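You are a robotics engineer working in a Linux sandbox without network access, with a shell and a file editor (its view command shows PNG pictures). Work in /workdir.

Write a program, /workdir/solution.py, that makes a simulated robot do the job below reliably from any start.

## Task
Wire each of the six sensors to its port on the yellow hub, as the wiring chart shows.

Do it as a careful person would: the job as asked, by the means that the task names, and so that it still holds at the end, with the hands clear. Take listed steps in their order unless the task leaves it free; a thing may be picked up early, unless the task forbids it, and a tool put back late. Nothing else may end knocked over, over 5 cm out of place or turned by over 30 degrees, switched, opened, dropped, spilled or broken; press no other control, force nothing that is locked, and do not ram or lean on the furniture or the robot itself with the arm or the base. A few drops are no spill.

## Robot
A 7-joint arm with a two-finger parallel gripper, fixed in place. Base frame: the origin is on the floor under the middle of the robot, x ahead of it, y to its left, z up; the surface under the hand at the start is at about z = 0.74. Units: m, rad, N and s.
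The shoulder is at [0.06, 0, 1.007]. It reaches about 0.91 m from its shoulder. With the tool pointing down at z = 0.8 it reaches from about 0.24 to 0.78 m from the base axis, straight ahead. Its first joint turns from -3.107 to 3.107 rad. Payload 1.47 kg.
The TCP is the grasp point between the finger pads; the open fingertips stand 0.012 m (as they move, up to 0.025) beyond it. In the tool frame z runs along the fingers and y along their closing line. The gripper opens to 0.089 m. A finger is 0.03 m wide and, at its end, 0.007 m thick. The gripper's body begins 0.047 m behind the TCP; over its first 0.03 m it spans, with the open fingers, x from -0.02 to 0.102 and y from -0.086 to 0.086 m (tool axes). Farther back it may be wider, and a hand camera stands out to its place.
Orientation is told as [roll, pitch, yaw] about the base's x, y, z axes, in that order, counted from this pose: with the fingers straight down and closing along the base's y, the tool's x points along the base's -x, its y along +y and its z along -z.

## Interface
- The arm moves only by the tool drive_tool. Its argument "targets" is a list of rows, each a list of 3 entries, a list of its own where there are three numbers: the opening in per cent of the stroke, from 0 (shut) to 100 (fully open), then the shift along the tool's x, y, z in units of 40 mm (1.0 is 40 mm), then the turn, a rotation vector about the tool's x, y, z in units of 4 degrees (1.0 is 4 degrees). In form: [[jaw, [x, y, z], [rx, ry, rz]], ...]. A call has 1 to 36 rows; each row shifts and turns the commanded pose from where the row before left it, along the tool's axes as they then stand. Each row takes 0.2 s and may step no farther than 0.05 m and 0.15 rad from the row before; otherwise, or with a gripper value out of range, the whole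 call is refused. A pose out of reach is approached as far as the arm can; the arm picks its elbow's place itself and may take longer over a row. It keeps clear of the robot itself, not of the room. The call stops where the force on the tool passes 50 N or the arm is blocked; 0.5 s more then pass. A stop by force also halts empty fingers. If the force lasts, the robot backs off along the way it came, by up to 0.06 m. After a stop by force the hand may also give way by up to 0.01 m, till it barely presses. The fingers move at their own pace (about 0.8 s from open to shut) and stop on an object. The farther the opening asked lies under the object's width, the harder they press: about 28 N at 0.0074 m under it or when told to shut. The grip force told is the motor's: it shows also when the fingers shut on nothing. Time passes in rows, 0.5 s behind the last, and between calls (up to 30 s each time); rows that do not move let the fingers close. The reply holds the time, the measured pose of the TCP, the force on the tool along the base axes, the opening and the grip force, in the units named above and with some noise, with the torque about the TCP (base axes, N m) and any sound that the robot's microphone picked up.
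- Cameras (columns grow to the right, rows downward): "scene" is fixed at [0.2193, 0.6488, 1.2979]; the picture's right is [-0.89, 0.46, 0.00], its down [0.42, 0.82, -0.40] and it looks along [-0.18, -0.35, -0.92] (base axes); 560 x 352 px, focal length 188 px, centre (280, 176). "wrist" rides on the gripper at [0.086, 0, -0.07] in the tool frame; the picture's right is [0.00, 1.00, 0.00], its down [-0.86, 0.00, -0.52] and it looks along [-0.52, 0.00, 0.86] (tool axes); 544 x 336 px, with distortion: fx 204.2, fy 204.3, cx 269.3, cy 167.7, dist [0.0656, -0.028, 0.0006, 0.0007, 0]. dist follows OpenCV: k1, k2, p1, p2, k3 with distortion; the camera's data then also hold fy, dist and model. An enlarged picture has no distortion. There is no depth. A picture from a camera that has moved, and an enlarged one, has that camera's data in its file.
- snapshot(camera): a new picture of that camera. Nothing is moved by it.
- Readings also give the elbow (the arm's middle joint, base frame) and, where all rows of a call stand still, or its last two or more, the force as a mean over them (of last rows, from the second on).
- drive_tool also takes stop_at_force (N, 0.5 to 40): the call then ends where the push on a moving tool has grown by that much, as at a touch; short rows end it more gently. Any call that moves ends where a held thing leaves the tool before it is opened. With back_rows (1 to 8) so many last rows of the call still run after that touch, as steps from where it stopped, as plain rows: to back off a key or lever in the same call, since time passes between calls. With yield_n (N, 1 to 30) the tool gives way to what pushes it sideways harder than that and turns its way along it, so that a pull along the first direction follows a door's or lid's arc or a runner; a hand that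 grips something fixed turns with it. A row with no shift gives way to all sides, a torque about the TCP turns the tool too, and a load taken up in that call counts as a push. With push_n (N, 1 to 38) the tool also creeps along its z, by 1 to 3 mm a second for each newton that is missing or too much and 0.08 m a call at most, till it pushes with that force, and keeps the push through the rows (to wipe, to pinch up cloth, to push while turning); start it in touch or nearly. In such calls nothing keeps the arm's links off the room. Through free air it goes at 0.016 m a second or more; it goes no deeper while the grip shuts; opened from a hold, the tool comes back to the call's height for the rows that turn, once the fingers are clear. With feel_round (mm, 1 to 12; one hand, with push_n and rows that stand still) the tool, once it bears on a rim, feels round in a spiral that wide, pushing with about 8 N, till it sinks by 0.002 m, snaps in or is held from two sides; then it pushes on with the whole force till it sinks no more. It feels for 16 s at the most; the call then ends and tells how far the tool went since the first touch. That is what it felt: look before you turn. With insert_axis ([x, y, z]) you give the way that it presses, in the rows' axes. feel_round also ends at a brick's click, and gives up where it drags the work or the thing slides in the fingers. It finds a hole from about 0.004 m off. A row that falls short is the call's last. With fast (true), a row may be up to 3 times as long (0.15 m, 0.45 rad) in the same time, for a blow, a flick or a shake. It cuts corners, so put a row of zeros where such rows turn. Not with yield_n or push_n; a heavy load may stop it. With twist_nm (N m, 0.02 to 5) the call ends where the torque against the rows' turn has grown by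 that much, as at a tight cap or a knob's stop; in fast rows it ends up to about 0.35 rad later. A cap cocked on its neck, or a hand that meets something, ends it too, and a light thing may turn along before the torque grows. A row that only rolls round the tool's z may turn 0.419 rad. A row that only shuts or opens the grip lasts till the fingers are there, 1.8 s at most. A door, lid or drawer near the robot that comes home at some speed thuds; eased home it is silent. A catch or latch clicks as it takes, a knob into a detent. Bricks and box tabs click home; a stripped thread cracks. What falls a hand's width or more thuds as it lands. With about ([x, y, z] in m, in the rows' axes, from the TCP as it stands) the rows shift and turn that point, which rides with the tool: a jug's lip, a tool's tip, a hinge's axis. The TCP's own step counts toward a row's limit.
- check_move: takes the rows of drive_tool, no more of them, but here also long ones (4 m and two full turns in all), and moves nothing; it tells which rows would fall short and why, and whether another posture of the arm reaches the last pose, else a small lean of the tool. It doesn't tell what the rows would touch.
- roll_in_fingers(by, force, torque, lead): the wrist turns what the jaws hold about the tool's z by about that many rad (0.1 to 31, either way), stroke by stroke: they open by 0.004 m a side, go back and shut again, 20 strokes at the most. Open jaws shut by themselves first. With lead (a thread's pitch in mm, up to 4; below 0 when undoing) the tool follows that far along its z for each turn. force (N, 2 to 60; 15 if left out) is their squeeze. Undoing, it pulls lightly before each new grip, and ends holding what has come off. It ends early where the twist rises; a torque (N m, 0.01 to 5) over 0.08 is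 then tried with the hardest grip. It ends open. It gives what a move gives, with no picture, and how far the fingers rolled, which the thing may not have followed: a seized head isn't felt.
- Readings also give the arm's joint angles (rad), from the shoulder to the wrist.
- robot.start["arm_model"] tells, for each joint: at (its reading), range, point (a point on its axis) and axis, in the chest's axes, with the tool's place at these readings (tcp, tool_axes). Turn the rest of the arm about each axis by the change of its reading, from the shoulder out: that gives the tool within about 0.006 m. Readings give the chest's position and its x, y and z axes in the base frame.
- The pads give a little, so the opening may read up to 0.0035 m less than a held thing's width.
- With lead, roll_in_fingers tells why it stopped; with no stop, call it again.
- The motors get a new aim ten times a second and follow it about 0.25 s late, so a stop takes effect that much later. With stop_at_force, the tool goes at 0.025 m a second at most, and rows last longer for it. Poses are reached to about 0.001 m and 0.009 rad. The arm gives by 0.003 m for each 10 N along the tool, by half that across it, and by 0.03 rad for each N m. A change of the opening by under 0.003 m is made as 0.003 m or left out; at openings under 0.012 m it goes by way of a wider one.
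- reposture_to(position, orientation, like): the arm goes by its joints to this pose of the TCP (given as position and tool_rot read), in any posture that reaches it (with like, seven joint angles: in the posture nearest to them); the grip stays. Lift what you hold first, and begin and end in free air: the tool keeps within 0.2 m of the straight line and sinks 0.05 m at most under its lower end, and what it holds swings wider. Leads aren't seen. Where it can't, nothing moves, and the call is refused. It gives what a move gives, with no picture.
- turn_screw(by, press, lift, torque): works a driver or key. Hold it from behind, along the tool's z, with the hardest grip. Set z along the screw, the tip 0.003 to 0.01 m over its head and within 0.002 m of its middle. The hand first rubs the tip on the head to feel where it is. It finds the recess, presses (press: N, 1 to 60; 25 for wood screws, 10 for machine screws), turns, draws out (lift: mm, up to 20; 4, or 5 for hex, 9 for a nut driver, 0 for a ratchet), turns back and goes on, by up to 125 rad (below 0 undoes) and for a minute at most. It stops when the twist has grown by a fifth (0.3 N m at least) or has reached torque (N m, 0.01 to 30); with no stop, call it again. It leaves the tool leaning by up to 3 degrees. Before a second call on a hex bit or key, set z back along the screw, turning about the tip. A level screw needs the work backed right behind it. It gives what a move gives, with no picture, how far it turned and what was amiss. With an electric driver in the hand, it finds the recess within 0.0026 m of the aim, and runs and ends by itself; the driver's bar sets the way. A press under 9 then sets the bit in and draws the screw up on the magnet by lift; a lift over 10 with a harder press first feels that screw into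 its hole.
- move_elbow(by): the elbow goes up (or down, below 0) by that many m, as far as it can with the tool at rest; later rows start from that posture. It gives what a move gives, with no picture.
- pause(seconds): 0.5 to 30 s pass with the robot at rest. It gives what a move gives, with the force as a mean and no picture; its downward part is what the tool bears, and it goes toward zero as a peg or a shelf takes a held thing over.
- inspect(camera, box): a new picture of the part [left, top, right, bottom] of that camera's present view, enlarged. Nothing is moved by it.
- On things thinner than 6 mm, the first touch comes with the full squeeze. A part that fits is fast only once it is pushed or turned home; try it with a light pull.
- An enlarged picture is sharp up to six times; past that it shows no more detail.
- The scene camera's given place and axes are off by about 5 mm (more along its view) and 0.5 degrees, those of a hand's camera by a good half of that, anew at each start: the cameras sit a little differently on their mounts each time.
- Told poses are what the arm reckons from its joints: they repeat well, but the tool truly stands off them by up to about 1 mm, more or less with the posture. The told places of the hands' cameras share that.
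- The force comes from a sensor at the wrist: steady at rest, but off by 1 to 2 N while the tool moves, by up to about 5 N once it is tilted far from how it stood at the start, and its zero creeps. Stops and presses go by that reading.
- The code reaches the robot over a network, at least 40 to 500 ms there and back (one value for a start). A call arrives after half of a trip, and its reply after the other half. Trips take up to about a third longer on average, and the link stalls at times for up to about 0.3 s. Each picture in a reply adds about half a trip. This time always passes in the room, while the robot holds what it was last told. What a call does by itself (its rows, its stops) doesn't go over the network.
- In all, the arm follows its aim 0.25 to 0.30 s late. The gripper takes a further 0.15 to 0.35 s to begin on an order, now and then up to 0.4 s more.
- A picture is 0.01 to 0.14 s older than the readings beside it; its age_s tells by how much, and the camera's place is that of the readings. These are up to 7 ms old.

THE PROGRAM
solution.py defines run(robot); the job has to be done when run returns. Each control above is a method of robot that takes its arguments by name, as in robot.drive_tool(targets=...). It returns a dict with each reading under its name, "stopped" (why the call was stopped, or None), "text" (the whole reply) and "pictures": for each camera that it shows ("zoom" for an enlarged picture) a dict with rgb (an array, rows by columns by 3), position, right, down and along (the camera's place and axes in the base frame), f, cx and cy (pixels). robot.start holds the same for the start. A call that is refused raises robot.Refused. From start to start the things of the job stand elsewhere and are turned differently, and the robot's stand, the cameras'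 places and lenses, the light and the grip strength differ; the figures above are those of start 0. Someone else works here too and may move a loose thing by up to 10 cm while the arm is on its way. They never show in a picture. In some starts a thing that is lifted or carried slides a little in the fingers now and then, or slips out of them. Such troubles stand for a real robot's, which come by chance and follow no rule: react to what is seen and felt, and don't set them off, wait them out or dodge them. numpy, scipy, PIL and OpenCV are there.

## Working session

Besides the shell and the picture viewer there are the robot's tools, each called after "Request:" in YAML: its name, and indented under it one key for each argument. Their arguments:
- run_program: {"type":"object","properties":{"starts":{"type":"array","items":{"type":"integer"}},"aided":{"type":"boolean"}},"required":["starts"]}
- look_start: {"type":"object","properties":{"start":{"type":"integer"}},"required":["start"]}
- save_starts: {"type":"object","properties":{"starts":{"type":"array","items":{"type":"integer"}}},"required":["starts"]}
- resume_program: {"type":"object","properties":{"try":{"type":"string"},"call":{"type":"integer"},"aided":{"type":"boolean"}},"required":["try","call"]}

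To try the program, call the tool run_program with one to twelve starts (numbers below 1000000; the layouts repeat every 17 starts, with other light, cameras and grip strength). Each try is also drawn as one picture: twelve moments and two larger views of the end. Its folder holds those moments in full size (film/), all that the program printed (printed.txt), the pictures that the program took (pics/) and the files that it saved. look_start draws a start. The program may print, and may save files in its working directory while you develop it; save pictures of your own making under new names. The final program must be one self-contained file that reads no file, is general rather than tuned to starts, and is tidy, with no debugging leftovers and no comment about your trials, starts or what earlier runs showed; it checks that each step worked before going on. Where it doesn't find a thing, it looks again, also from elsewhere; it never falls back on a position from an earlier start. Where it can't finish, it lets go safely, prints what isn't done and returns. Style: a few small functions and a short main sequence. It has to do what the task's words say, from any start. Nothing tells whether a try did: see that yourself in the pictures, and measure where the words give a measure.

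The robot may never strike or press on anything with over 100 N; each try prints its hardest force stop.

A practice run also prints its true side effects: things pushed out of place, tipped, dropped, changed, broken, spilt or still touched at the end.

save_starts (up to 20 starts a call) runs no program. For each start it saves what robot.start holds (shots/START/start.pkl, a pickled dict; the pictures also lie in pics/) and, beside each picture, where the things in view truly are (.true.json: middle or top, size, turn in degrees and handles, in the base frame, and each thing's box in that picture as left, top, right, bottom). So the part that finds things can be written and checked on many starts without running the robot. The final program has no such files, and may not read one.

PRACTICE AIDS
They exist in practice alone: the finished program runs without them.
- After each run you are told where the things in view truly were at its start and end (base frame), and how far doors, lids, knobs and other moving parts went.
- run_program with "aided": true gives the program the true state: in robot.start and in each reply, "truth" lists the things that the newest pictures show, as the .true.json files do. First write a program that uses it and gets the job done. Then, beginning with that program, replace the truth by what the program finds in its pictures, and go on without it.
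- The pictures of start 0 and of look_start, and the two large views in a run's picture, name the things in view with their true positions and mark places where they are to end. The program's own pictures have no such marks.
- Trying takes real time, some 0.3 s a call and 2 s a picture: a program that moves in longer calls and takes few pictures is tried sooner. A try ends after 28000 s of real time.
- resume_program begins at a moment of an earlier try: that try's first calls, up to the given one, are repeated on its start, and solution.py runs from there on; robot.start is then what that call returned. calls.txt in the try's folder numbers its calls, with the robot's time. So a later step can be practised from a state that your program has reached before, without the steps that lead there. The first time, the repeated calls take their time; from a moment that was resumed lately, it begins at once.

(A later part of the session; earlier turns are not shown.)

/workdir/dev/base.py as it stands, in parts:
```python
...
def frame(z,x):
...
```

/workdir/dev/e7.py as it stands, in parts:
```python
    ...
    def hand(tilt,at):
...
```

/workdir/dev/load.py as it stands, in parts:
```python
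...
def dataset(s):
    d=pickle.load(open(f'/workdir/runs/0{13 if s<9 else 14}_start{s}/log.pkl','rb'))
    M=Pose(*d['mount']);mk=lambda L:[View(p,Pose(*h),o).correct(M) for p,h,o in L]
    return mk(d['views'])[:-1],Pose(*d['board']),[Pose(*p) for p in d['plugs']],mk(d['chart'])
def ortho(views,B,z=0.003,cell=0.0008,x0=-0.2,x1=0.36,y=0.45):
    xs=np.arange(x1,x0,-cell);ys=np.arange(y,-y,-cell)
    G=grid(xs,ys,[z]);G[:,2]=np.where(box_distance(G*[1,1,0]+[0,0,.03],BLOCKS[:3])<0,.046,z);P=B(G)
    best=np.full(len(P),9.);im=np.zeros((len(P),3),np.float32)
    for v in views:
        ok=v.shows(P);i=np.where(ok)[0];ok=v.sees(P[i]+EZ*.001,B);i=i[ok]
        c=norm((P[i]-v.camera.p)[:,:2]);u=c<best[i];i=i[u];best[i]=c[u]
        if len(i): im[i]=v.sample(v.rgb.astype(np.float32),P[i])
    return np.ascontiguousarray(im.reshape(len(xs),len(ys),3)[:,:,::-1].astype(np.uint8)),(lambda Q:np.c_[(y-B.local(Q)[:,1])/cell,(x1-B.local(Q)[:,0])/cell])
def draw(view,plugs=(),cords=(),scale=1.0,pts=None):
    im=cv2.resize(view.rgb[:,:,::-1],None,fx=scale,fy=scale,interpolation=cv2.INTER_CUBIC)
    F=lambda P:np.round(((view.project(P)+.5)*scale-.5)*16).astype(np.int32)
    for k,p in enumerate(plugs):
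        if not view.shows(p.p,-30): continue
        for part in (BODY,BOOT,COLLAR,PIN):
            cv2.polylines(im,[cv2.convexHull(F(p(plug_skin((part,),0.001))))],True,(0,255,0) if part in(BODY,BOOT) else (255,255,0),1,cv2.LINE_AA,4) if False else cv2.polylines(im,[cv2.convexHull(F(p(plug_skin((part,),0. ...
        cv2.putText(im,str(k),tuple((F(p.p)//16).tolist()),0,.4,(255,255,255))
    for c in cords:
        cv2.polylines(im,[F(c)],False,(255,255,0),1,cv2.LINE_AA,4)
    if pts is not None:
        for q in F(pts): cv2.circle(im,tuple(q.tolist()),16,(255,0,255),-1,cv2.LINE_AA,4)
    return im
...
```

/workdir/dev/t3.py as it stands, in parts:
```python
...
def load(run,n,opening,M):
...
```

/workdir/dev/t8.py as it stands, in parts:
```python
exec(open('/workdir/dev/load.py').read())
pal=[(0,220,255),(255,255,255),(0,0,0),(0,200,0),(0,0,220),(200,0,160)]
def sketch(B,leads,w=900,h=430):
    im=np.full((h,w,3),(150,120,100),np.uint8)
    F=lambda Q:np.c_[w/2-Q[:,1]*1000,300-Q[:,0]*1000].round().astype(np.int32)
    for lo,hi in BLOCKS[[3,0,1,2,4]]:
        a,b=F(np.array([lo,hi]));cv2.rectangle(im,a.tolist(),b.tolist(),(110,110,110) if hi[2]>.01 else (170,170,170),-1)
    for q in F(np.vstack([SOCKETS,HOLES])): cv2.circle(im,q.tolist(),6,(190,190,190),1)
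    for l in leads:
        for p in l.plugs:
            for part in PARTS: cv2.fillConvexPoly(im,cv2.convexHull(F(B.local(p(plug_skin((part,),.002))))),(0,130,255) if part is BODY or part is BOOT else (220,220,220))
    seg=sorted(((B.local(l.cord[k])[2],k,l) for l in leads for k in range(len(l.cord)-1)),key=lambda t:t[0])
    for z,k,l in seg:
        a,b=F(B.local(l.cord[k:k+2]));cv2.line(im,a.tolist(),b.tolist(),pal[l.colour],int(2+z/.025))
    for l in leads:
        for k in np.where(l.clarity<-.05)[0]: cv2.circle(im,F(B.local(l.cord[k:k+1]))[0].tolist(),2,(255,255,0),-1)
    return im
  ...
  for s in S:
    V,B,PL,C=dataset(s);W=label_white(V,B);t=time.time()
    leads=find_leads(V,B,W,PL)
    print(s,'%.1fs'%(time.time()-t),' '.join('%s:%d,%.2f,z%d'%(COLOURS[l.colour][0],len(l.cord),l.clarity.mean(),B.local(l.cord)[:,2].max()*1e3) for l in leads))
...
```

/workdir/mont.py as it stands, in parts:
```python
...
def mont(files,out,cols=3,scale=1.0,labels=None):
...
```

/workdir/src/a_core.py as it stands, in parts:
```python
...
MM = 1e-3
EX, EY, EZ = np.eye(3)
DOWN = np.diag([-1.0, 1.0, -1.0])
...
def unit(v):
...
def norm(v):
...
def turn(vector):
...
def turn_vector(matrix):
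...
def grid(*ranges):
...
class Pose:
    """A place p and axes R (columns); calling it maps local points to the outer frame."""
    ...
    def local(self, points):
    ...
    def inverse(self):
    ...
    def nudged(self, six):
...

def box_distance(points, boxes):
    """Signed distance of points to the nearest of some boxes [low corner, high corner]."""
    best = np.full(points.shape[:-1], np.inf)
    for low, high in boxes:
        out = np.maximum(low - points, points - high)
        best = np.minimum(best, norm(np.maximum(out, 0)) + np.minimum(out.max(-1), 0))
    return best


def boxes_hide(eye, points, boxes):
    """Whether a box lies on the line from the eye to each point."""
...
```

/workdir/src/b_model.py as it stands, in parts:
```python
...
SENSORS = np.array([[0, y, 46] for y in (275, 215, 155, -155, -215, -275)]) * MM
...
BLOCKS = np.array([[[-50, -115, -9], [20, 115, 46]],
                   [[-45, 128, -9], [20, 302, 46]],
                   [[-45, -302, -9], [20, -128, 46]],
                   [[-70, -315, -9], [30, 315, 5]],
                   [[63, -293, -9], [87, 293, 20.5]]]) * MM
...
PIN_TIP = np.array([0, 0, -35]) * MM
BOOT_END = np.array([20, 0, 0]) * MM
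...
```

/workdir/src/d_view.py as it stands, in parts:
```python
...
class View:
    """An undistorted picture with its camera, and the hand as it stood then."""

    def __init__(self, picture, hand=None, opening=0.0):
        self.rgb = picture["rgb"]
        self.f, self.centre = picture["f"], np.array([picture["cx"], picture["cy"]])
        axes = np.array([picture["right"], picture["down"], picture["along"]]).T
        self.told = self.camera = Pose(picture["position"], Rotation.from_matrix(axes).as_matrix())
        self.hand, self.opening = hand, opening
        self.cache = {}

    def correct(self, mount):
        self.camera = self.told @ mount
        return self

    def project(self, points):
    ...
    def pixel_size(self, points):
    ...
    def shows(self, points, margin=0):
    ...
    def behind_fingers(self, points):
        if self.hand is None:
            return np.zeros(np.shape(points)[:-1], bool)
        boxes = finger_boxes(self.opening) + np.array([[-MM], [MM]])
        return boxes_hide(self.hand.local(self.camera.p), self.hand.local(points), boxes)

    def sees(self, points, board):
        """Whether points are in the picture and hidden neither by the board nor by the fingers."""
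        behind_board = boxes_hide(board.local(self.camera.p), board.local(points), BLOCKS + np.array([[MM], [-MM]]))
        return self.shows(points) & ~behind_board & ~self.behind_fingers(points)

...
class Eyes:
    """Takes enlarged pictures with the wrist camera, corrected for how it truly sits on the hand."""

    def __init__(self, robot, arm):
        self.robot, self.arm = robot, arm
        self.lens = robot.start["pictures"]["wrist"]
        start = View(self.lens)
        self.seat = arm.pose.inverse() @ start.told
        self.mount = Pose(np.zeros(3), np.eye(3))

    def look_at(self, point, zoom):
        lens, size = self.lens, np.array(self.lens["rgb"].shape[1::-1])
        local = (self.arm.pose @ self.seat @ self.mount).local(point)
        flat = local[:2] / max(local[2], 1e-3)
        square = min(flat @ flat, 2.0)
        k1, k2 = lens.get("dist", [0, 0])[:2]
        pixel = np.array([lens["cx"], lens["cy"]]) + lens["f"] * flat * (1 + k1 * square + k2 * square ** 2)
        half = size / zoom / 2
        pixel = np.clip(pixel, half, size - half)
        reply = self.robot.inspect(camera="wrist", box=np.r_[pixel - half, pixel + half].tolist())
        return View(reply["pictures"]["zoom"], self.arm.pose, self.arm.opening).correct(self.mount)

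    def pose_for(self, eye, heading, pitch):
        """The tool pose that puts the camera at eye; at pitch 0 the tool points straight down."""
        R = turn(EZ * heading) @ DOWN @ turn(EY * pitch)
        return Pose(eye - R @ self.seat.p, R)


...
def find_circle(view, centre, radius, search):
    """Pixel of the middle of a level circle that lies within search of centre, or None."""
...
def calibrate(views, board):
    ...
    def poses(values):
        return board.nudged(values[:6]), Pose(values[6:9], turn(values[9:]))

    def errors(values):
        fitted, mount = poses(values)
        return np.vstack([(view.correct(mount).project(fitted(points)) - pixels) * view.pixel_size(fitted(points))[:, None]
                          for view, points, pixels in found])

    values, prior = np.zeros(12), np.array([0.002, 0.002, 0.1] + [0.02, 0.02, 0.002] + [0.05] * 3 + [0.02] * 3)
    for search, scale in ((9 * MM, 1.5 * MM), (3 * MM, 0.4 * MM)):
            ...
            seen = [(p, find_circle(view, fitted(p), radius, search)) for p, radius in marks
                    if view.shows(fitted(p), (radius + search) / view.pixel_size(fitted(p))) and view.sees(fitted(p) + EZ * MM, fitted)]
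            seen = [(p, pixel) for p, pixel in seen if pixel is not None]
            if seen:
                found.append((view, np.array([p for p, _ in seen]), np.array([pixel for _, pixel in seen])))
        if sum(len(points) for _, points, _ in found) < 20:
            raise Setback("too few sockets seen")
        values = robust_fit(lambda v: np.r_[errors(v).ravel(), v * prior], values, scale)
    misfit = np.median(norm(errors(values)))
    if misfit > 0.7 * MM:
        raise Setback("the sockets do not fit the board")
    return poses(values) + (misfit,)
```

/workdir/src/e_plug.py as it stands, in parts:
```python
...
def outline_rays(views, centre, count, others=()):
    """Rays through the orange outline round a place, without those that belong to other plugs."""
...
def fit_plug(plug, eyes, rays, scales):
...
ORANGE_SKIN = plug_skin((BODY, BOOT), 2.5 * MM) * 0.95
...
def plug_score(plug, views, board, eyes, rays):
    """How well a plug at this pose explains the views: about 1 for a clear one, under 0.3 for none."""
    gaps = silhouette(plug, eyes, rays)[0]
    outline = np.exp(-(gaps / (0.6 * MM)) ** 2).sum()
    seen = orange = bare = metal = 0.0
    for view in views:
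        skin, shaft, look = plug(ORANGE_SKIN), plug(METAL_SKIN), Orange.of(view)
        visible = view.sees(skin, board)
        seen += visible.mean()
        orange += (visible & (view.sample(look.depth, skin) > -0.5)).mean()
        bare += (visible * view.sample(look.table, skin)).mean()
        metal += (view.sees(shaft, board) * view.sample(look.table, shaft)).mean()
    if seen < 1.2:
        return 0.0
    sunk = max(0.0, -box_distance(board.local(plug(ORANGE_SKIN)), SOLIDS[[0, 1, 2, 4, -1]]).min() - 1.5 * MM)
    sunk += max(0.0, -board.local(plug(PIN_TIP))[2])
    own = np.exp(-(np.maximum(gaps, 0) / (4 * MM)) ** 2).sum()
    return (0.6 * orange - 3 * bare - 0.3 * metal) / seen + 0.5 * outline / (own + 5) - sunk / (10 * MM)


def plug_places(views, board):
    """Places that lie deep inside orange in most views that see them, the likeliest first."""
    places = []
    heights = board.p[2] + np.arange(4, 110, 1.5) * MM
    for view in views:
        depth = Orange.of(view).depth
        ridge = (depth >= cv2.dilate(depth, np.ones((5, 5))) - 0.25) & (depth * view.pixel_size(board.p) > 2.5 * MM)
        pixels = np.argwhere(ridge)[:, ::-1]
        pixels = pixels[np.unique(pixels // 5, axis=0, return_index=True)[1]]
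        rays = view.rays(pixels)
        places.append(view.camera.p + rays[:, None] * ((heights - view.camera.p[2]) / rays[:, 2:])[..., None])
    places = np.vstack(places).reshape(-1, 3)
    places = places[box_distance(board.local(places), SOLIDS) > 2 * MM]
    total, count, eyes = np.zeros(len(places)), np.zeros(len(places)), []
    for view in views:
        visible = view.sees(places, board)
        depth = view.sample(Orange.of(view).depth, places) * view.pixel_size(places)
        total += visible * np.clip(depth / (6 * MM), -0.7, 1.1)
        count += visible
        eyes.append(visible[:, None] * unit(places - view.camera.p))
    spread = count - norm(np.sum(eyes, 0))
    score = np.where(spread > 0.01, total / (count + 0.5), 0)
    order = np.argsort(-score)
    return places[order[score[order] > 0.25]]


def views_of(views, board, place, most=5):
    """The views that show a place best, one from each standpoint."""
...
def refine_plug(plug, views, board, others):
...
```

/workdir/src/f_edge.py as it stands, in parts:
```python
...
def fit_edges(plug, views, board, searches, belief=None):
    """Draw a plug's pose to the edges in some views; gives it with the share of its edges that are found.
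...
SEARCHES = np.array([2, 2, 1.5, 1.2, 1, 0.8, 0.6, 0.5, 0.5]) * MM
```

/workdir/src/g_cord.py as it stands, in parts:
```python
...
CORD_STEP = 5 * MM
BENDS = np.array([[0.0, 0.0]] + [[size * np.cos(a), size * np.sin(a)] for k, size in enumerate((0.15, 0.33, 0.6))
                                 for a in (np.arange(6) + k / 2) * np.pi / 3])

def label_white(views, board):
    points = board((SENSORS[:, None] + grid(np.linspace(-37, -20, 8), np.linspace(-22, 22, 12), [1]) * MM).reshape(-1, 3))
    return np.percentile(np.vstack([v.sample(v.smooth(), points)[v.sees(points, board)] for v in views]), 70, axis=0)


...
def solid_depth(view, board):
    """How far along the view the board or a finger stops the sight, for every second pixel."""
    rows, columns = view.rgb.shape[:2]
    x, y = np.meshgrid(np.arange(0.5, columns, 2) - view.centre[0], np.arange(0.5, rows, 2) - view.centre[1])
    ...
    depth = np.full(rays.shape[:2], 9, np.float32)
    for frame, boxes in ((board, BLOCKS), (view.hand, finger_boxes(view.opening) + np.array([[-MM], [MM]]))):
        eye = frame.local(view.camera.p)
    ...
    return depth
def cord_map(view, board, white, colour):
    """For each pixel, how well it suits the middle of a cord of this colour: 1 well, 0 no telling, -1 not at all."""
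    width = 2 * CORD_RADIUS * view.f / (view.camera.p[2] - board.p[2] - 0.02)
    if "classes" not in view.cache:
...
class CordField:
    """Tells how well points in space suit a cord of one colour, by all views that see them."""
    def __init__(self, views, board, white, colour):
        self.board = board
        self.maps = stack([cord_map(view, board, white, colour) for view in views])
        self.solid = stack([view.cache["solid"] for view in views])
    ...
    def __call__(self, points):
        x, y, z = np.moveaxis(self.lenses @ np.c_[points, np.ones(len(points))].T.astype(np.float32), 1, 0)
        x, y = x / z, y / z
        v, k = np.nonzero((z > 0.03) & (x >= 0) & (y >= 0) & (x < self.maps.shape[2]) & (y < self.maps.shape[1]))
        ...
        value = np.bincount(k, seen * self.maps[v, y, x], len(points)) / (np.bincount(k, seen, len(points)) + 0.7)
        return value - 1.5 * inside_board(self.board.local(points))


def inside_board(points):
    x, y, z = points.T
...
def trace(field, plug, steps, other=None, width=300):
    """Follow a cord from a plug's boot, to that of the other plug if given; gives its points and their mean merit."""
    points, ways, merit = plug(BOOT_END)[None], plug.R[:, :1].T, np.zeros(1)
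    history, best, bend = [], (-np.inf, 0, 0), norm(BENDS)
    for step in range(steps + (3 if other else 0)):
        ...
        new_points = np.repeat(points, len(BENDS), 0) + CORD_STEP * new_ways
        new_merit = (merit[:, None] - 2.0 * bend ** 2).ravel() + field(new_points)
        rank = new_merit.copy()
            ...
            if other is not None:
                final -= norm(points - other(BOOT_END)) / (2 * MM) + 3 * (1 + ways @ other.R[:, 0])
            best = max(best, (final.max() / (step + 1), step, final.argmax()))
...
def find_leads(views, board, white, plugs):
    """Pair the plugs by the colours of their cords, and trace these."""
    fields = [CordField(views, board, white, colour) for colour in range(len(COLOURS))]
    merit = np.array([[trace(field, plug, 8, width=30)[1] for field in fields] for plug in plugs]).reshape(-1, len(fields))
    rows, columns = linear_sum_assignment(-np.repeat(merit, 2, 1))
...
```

View /workdir/v/o.png

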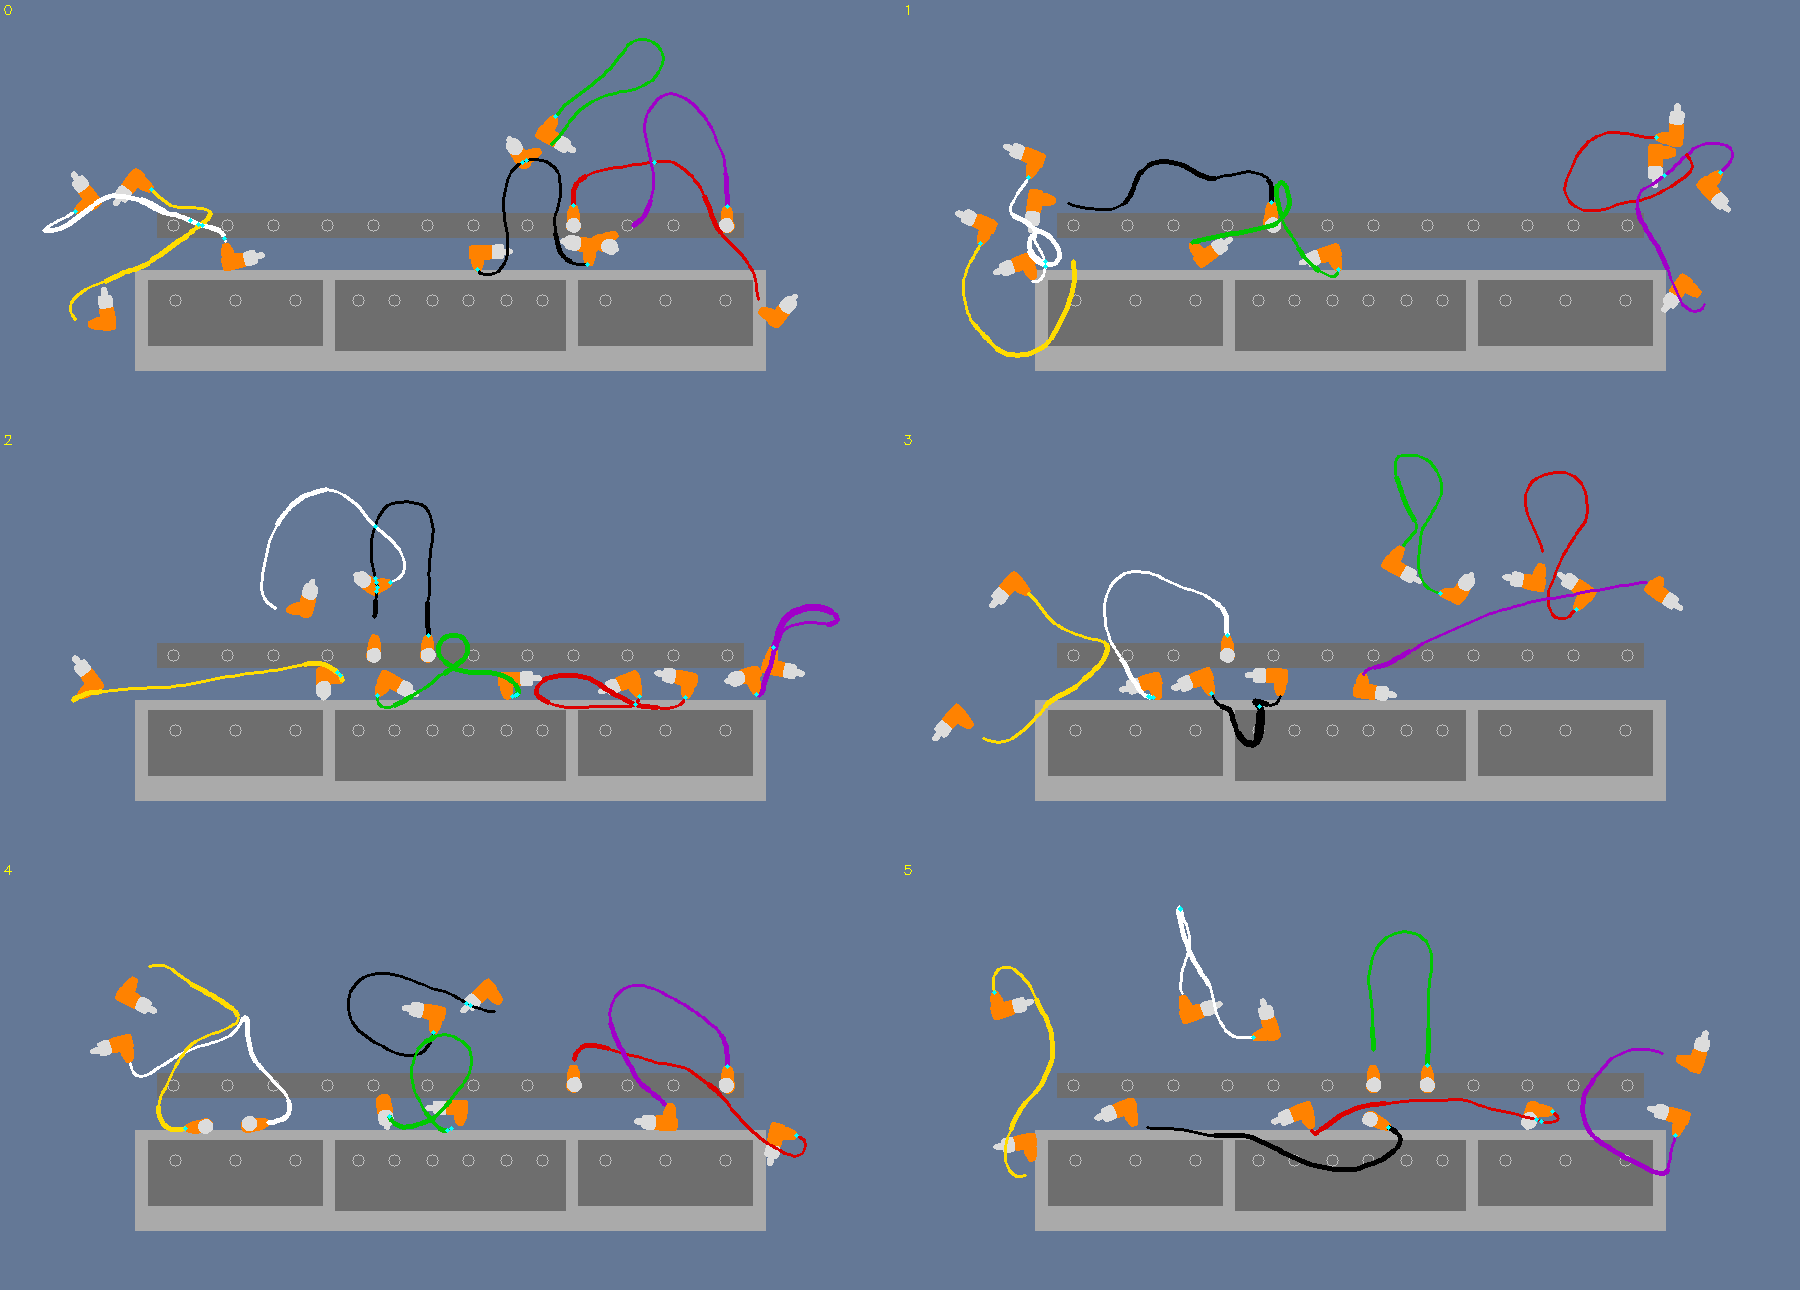

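```bash
cd /workdir; sed -i 's/^CORD_LENGTH = .*/CORD_LENGTH = 0.325/' src/b_model.py; sed -i 's|x, y = x / z, y / z|x, y = x / np.maximum(z, MM), y / np.maximum(z, MM)|' src/g_cord.py; python3 dev/t8.py 6 7 8 9 10 11 12 13
```

```text
6 4.7s y:67,0.73,z71 w:64,0.70,z58 b:65,0.62,z106 g:66,0.80,z50 r:65,0.75,z72 p:66,0.79,z55
7 4.6s y:66,0.77,z33 w:65,0.62,z79 b:66,0.65,z72 g:68,0.28,z81 r:65,0.83,z38 p:67,0.79,z30
8 4.6s y:66,0.71,z13 w:65,0.74,z28 b:69,0.01,z44 g:65,0.85,z54 r:65,0.73,z38 p:68,0.71,z43
9 4.9s y:67,0.79,z24 w:69,-0.12,z24 b:65,0.78,z38 g:66,0.85,z37 r:69,-0.49,z9 p:66,0.71,z38
10 5.0s y:67,0.80,z24 w:66,0.74,z38 b:65,0.68,z27 g:66,0.71,z118 r:65,0.81,z47 p:66,0.80,z13
11 4.6s y:67,0.68,z11 w:66,0.81,z38 b:65,0.60,z68 g:67,-0.01,z31 r:65,0.82,z48 p:66,0.84,z32
12 4.9s y:66,0.79,z36 w:66,0.69,z37 b:66,0.77,z60 g:65,0.85,z51 r:65,0.79,z12 p:66,0.77,z42
13 4.3s y:66,0.72,z91 w:68,0.58,z41 b:66,0.75,z37 g:68,0.81,z69 r:66,0.65,z41 p:68,0.59,z40
```

View /workdir/v/o.png

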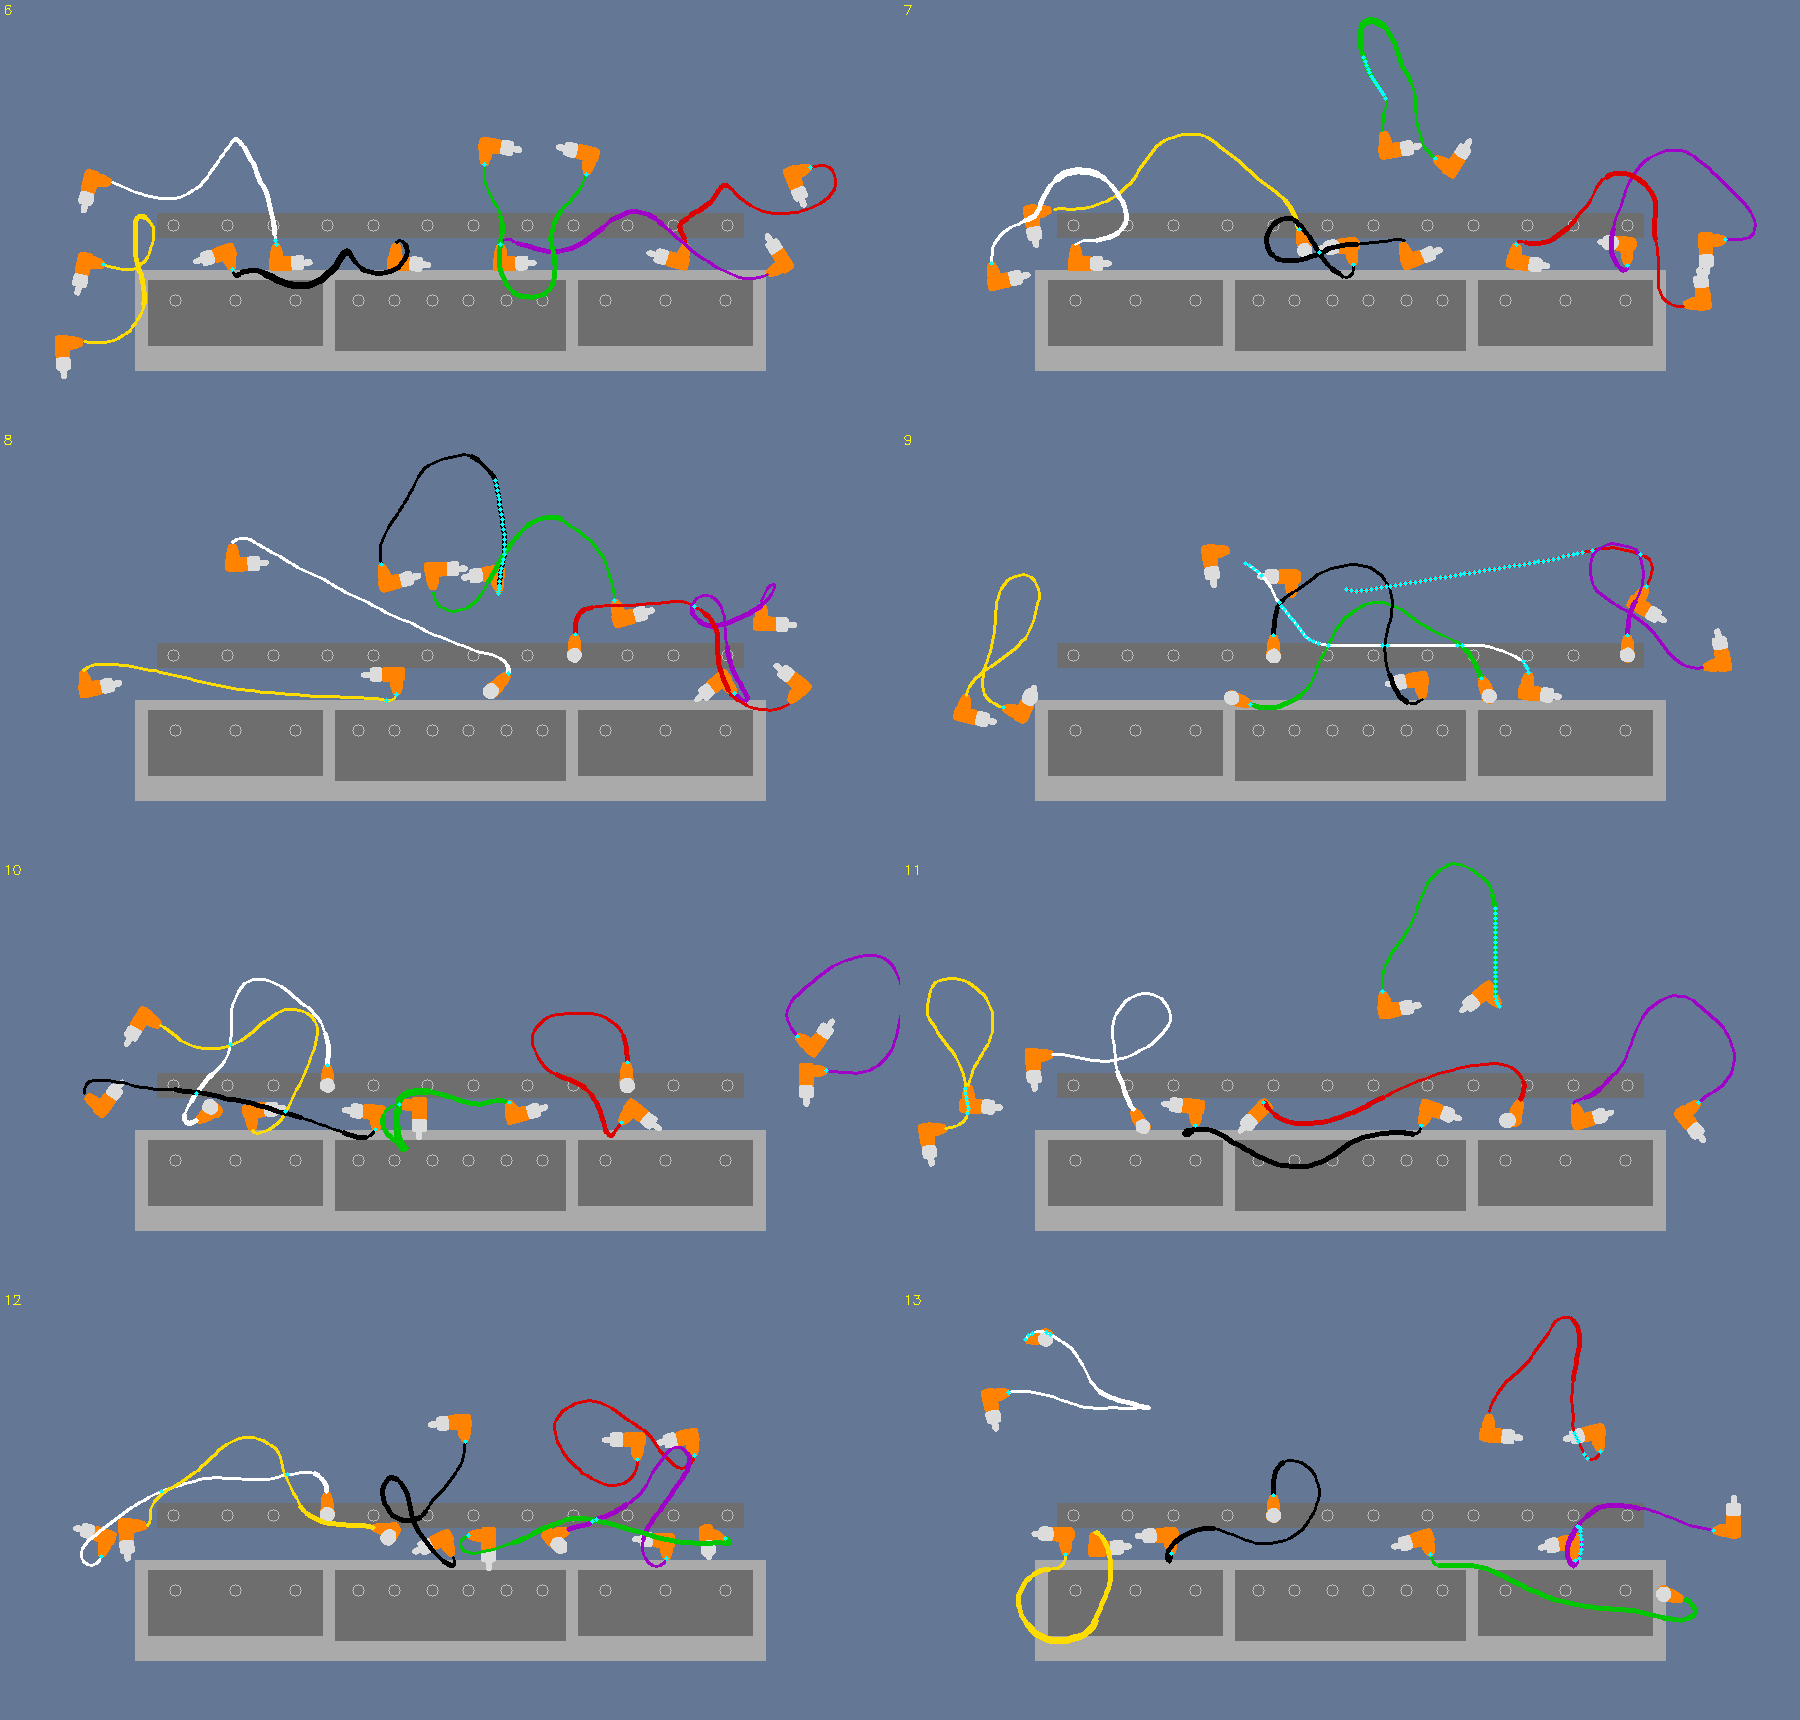

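```bash
cd /workdir; mkdir -p old; cp -r src old/src_ctx2; python3 - <<'E'
import re
def sub(f,pairs):
    s=open(f).read()
    for a,b in pairs:
        assert a in s,(f,a)
        s=s.replace(a,b)
    open(f,'w').write(s)
sub('src/a_core.py',[('''def box_distance(''','''ORIGIN = Pose(np.zeros(3), np.eye(3))


def box_distance(''')])
sub('src/d_view.py',[
('''    """An undistorted picture with its camera, and the hand as it stood then."""

    def __init__(self, picture, hand=None, opening=0.0):''','''    """An undistorted picture with its camera, and the hand as it stood then."""

    def __init__(self, picture, hand=ORIGIN, opening=0.0):'''),
('''        self.hand, self.opening = hand, opening
        self.cache = {}

    def correct(self, mount):
        self.camera = self.told @ mount
        return self
''','''        self.told_hand, self.hand, self.opening = hand, hand, opening
        self.cache = {}

    def placed(self, frame, mount):
        """Express the view in a frame, with the camera set right by how it truly sits on the hand."""
        self.camera, self.hand = frame.inverse() @ self.told @ mount, frame.inverse() @ self.told_hand
        return self
'''),
('''        if self.hand is None:
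            return np.zeros(np.shape(points)[:-1], bool)
''',''),
('''    def sees(self, points, board):''','''    def sees(self, points):'''),
('boxes_hide(board.local(self.camera.p), board.local(points), BLOCKS','boxes_hide(self.camera.p, points, BLOCKS'),
('''    """Takes enlarged pictures with the wrist camera, corrected for how it truly sits on the hand."""''','''    """Takes enlarged pictures with the wrist camera, in the arm's working frame."""'''),
('''        start = View(self.lens)
        self.seat = arm.pose.inverse() @ start.told
        self.mount = Pose(np.zeros(3), np.eye(3))
''','''        self.seat = arm.told.inverse() @ View(self.lens).told
        self.mount = ORIGIN
'''),
('''View(reply["pictures"]["zoom"], self.arm.pose, self.arm.opening).correct(self.mount)

    def pose_for(self, eye, heading, pitch):
        """The tool pose that puts the camera at eye; at pitch 0 the tool points straight down."""
        R = turn(EZ * heading) @ DOWN @ turn(EY * pitch)
        return Pose(eye - R @ self.seat.p, R)
''','''View(reply["pictures"]["zoom"], self.arm.told, self.arm.opening).placed(self.arm.frame, self.mount)
'''),
('''        return board.nudged(values[:6]), Pose(values[6:9], turn(values[9:]))''','''        return board.nudged(values[:6]), ORIGIN.nudged(values[6:])'''),
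('''        return np.vstack([(view.correct(mount).project(fitted(points)) - pixels) * view.pixel_size(fitted(points))[:, None]
''','''        return np.vstack([(view.placed(fitted, mount).project(points) - pixels) * view.pixel_size(points)[:, None]
'''),
('''            view.correct(mount)
            seen = [(p, find_circle(view, fitted(p), radius, search)) for p, radius in marks
                    if view.shows(fitted(p), (radius + search) / view.pixel_size(fitted(p))) and view.sees(fitted(p) + EZ * MM, fitted)]
''','''            view.placed(fitted, mount)
            seen = [(p, find_circle(view, p, radius, search)) for p, radius in marks
                    if view.shows(p, (radius + search) / view.pixel_size(p)) and view.sees(p + EZ * MM)]
'''),
('''    misfit = np.median(norm(errors(values)))
    if misfit > 0.7 * MM:''','''    if np.median(norm(errors(values))) > 0.7 * MM:'''),
('return poses(values) + (misfit,)','return poses(values)'),
])
for f in ('e_plug','f_edge','g_cord'):
    s=open(f'src/{f}.py').read()
    s=s.replace('for frame, boxes in ((board, BLOCKS)','for frame, boxes in ((ORIGIN, BLOCKS)').replace('        self.board = board\n','').replace('inside_board(self.board.local(points))','inside_board(points)')
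    s=s.replace('board.local(plug(ORANGE_SKIN))','plug(ORANGE_SKIN)').replace('board.local(plug(PIN_TIP))','plug(PIN_TIP)').replace('board.local(places)','places')
    s=s.replace('board.p[2] + np.arange','np.arange').replace('view.pixel_size(board.p)','view.camera.p[2] / view.f').replace(' - board.p[2]','')
    s=s.replace('points = board((SENSORS[:, None] + grid(np.linspace(-37, -20, 8), np.linspace(-22, 22, 12), [1]) * MM).reshape(-1, 3))','points = (SENSORS[:, None] + grid(np.linspace(-37, -20, 8), np.linspace(-22, 22, 12), [1]) * MM).reshape(-1, 3)')
    s=re.sub(r', board(?=[,)])','',s)
    open(f'src/{f}.py','w').write(s)
s=open('dev/load.py').read()
s=s.replace("M=Pose(*d['mount']);mk=lambda L:[View(p,Pose(*h),o).correct(M) for p,h,o in L]","M=Pose(*d['mount']);B=Pose(*d['board']);mk=lambda L:[View(p,Pose(*h),o).placed(B,M) for p,h,o in L]").replace("[Pose(*p) for p in d['plugs']],mk","[B.inverse()@Pose(*p) for p in d['plugs']],mk")
a=s.index('def ortho');b=s.index('def draw');s=s[:a]+s[b:]
open('dev/load.py','w').write(s)
E
grep -n board src/e_plug.py src/f_edge.py src/g_cord.py
cat > dev/t9.py <<'E'
exec(open('/workdir/dev/load.py').read())
for s in [int(a) for a in sys.argv[1:]]:
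    V,B,PL,C=dataset(s);W=label_white(V);F=[CordField(V,W,c) for c in range(6)]
    out=[]
    for p in PL:
        vs=views_of(V,p.p);q,sh=fit_edges(p,vs,SEARCHES[:1]);q,sh=fit_edges(p,vs,SEARCHES)
        m=max(trace(f,p,8,width=30)[1] for f in F)
        sc=plug_score(p,vs,*outline_rays(vs,p.p,110,[o for o in PL if o is not p]))
        out.append('%d/%.2f/%.2f/%.1f/%d'%(len(vs),sc,sh,m,np.degrees(norm(turn_vector(q.R@p.R.T)))))
    print(s,' '.join(out))
E
python3 dev/t9.py 8 9 11 13 0 1
```

```text
src/g_cord.py:34:    """How far along the view the board or a finger stops the sight, for every second pixel."""
src/g_cord.py:85:        return value - 1.5 * inside_board(points)
src/g_cord.py:88:def inside_board(points):
8 5/0.93/0.49/0.9/3 5/0.97/0.48/0.8/3 5/0.96/0.49/0.2/1 5/0.87/0.49/0.8/3 5/0.83/0.41/0.9/1 5/0.94/0.52/-0.3/3 5/0.86/0.41/0.4/2 5/0.85/0.41/-0.1/3 5/0.83/0.47/0.6/3 5/0.79/0.42/0.1/1 5/0.72/0.49/-0.3/2 5/0.67/0.37/0.4/6
9 5/0.79/0.46/-0.6/2 5/0.82/0.42/-0.1/8 5/0.96/0.53/0.9/3 5/0.93/0.48/0.0/3 5/0.89/0.43/0.8/3 5/0.98/0.47/0.8/2 5/0.94/0.40/0.8/0 5/0.95/0.49/0.5/1 5/0.83/0.37/0.8/6 4/0.93/0.42/0.7/3 4/0.88/0.42/0.8/3 5/0.69/0.40/0.5/6
11 5/0.91/0.49/0.8/3 5/0.93/0.52/0.3/4 5/0.89/0.47/0.8/2 5/0.86/0.44/0.1/2 5/0.93/0.45/0.4/0 5/0.83/0.46/-0.7/3 5/0.89/0.48/0.9/6 5/0.85/0.41/0.4/8 4/0.81/0.40/0.8/9 4/0.91/0.45/0.2/4 4/0.91/0.39/0.8/4 5/0.80/0.43/0.5/4
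13 5/0.87/0.47/0.8/6 5/0.87/0.48/0.8/4 5/0.98/0.60/0.8/3 4/0.88/0.46/0.9/8 5/0.83/0.47/-0.4/6 5/0.68/0.29/0.6/2 3/0.85/0.42/0.8/6 3/0.93/0.50/0.5/1 2/0.57/0.43/-0.4/9 5/0.70/0.41/-0.0/4 5/0.72/0.40/-0.1/7 5/0.70/0.38/0.4/6
0 5/0.90/0.47/0.0/3 5/0.94/0.49/0.8/1 5/0.92/0.43/0.8/3 5/0.98/0.46/0.7/3 5/0.87/0.49/0.8/1 5/0.85/0.39/0.7/7 5/0.86/0.42/0.6/5 5/0.76/0.40/0.9/3 5/0.75/0.31/0.1/3 3/0.88/0.46/0.6/4 5/0.79/0.35/0.1/6 2/0.80/0.30/0.4/4
1 5/0.87/0.47/-0.3/1 5/0.88/0.40/0.9/12 5/0.91/0.41/0.6/5 5/0.90/0.41/0.5/7 5/0.91/0.45/0.7/3 4/0.88/0.42/0.7/7 4/0.91/0.42/0.4/5 5/0.82/0.48/0.6/1 5/0.83/0.42/0.7/3 5/0.81/0.40/0.2/4 4/0.66/0.38/0.4/5
```

```bash
cd /workdir; cat >> dev/load.py <<'E'
def crop(v,c,plugs=(),cords=(),size=.045,out=200):
    h=size/v.pixel_size(c);px=v.project(c);sc=out/(2*h)
    w=View(dict(rgb=cv2.warpAffine(v.rgb,np.array([[sc,0,-(px[0]-h)*sc],[0,sc,-(px[1]-h)*sc]]),(out,out),flags=cv2.INTER_CUBIC),f=v.f*sc,cx=(v.centre[0]-px[0]+h)*sc,cy=(v.centre[1]-px[1]+h)*sc,position=v.camera.p,right=v.camera.R[:,0],down=v.camera.R[:,1],along=v.camera.R[:,2]))
    return draw(w,plugs,cords)
E
cat > dev/t10.py <<'E'
exec(open('/workdir/dev/load.py').read())
L=[];lab=[]
for s,k in ((8,10),(9,0),(9,1),(11,5),(13,8),(13,4)):
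    V,B,PL,C=dataset(s);p=PL[k];vs=views_of(V,p.p);oth=[o for o in PL if o is not p]
    e,r=outline_rays(vs,p.p,110,oth)
    q=Pose(p.p,-p.R[:,::-1]);q=fit_plug(q,e,r,np.array([3,2,1.5,1.2,1,.8,.8])*MM);q,sc=refine_plug(q,vs,oth)
    print(s,k,p.p,plug_score(p,vs,e,r),sc)
    for j in range(4): L.append(crop(vs[j%len(vs)],p.p,[p]));lab.append(f'{s}')
    for j in range(4): L.append(crop(vs[j%len(vs)],p.p,[q]));lab.append('swap')
mont(L,'v/o.png',8,1,lab)
E
python3 dev/t10.py
```

```text
8 10 [ 0.1581 -0.0456  0.0074] 0.717297862122552 0.47594577761387713
9 0 [0.1537 0.0584 0.0073] 0.7877437562714619 0.5501146045227465
9 1 [ 0.0381 -0.1759  0.0113] 0.8169930115433053 0.442274694396562
11 5 [ 0.1704 -0.1361  0.007 ] 0.8337114886972674 0.45879440031598984
13 8 [0.2542 0.3049 0.0078] 0.5744451198822297 -0.29584441346535906
13 4 [ 0.1588 -0.246   0.0077] 0.8290411836554947 -0.29404341137972645
```

View /workdir/v/o.png

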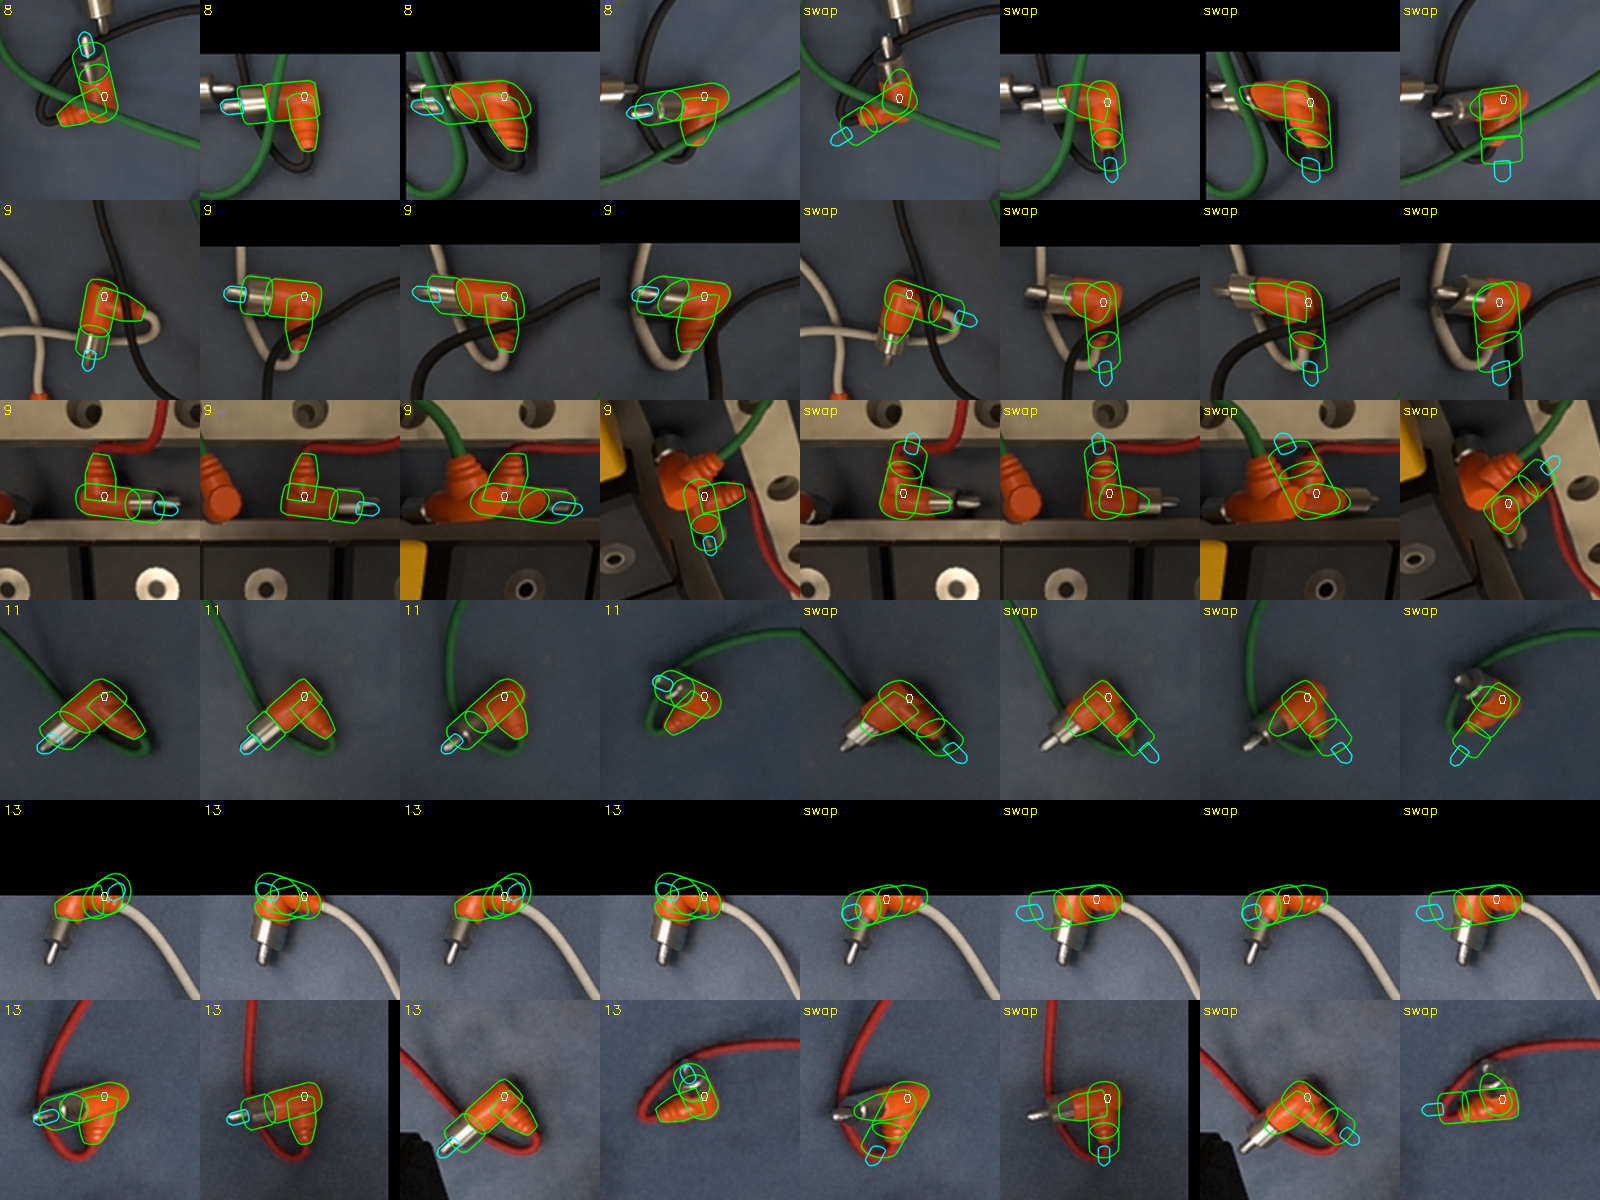

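```bash
cd /workdir; python3 - <<'E'
s=open('src/g_cord.py').read()
s=s.replace('''BENDS = np.array([[0.0, 0.0]] + [[size * np.cos(a), size * np.sin(a)] for k, size in enumerate((0.15, 0.33, 0.6))
''','''BENDS = np.array([[0.0, 0.0]] + [[size * np.cos(a), size * np.sin(a)] for k, size in enumerate((0.15, 0.35, 0.7))
''')
s=s.replace('''    points, ways, merit = plug(BOOT_END)[None], plug.R[:, :1].T, np.zeros(1)
''','''    ways = unit(np.c_[np.ones(len(BENDS)), 5 * BENDS]) @ plug.R.T
    points, merit = np.tile(plug(BOOT_END), (len(ways), 1)), np.zeros(len(ways))
''')
s=s.replace('''final -= norm(points - other(BOOT_END)) / (2 * MM) + 3 * (1 + ways @ other.R[:, 0])''','''final -= norm(points - other(BOOT_END)) / (2 * MM) + 1 + ways @ other.R[:, 0]''')
s=s.replace('(merit[:, None] - 2.0 * bend ** 2)','(merit[:, None] - 1.5 * bend ** 2)')
s=s.replace('trace(field, plug, 8, width=30)','trace(field, plug, 12, width=40)')
open('src/g_cord.py','w').write(s)
s=open('dev/t8.py').read()
s=s.replace('B.local(','(').replace('label_white(V,B)','label_white(V)').replace('find_leads(V,B,W,PL)','find_leads(V,W,PL)').replace('sketch(B,','sketch(')
open('dev/t8.py','w').write(s)
E
python3 dev/t8.py 0 1 2 3 4 5 6 7 8 10 11 12 13 & wait; python3 dev/t8.py 9 14 15 16
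```

```text
0 4.1s y:66,0.73,z71 w:65,0.49,z83 b:65,0.60,z31 g:65,0.78,z21 r:65,0.75,z39 p:67,0.83,z39
1 3.9s y:66,0.71,z72 w:65,0.62,z72 b:66,0.68,z66 g:66,0.76,z75 r:66,0.80,z25 p:67,0.74,z34
2 4.1s y:63,0.76,z30 w:65,0.84,z31 b:66,0.73,z39 g:65,0.84,z56 r:68,0.67,z55 p:67,0.78,z87
3 4.5s y:66,0.79,z58 w:65,0.79,z38 b:66,0.61,z135 g:67,0.52,z40 r:65,0.79,z7 p:65,0.90,z27
4 4.7s y:66,0.77,z38 w:65,0.69,z44 b:66,0.72,z24 g:66,0.81,z45 r:65,0.80,z38 p:66,0.81,z41
5 4.6s y:66,0.78,z51 w:66,0.73,z66 b:65,0.76,z55 g:66,0.87,z38 r:64,0.72,z40 p:66,0.82,z66
6 4.6s y:67,0.73,z67 w:64,0.72,z59 b:64,0.62,z107 g:66,0.80,z50 r:65,0.76,z73 p:66,0.79,z56
7 4.5s y:67,0.77,z33 w:65,0.63,z76 b:66,0.65,z73 g:68,0.28,z75 r:64,0.83,z39 p:66,0.80,z31
8 4.4s y:65,0.75,z13 w:65,0.73,z28 b:69,0.53,z66 g:66,0.83,z55 r:65,0.74,z38 p:67,0.71,z43
10 4.6s y:67,0.81,z25 w:66,0.75,z38 b:65,0.66,z27 g:65,0.72,z117 r:64,0.83,z46 p:67,0.82,z13
11 4.5s y:66,0.70,z10 w:66,0.81,z37 b:63,0.61,z70 g:68,0.37,z93 r:65,0.82,z46 p:65,0.86,z31
12 4.9s y:66,0.80,z36 w:66,0.68,z37 b:69,0.22,z31 g:66,0.68,z51 r:65,0.80,z15 p:66,0.78,z43
13 4.3s y:66,0.72,z91 w:67,0.62,z39 b:66,0.75,z37 g:65,0.82,z55 r:64,0.72,z40 p:63,0.64,z38
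9 4.7s y:67,0.79,z25 w:67,-0.16,z44 b:69,0.54,z38 g:66,0.85,z37 r:64,0.70,z69 p:66,0.72,z37
14 4.5s y:65,0.56,z103 w:66,0.67,z52 b:66,0.61,z38 g:65,0.82,z38 r:64,0.74,z41 p:66,0.70,z52
15 4.4s y:67,0.78,z69 w:65,0.76,z34 b:66,0.53,z108 g:66,0.81,z70 r:65,0.82,z58 p:67,0.69,z77
16 4.5s y:67,0.77,z27 w:65,0.69,z39 b:64,0.60,z28 g:66,0.84,z16 r:65,0.79,z34 p:66,0.72,z27
```

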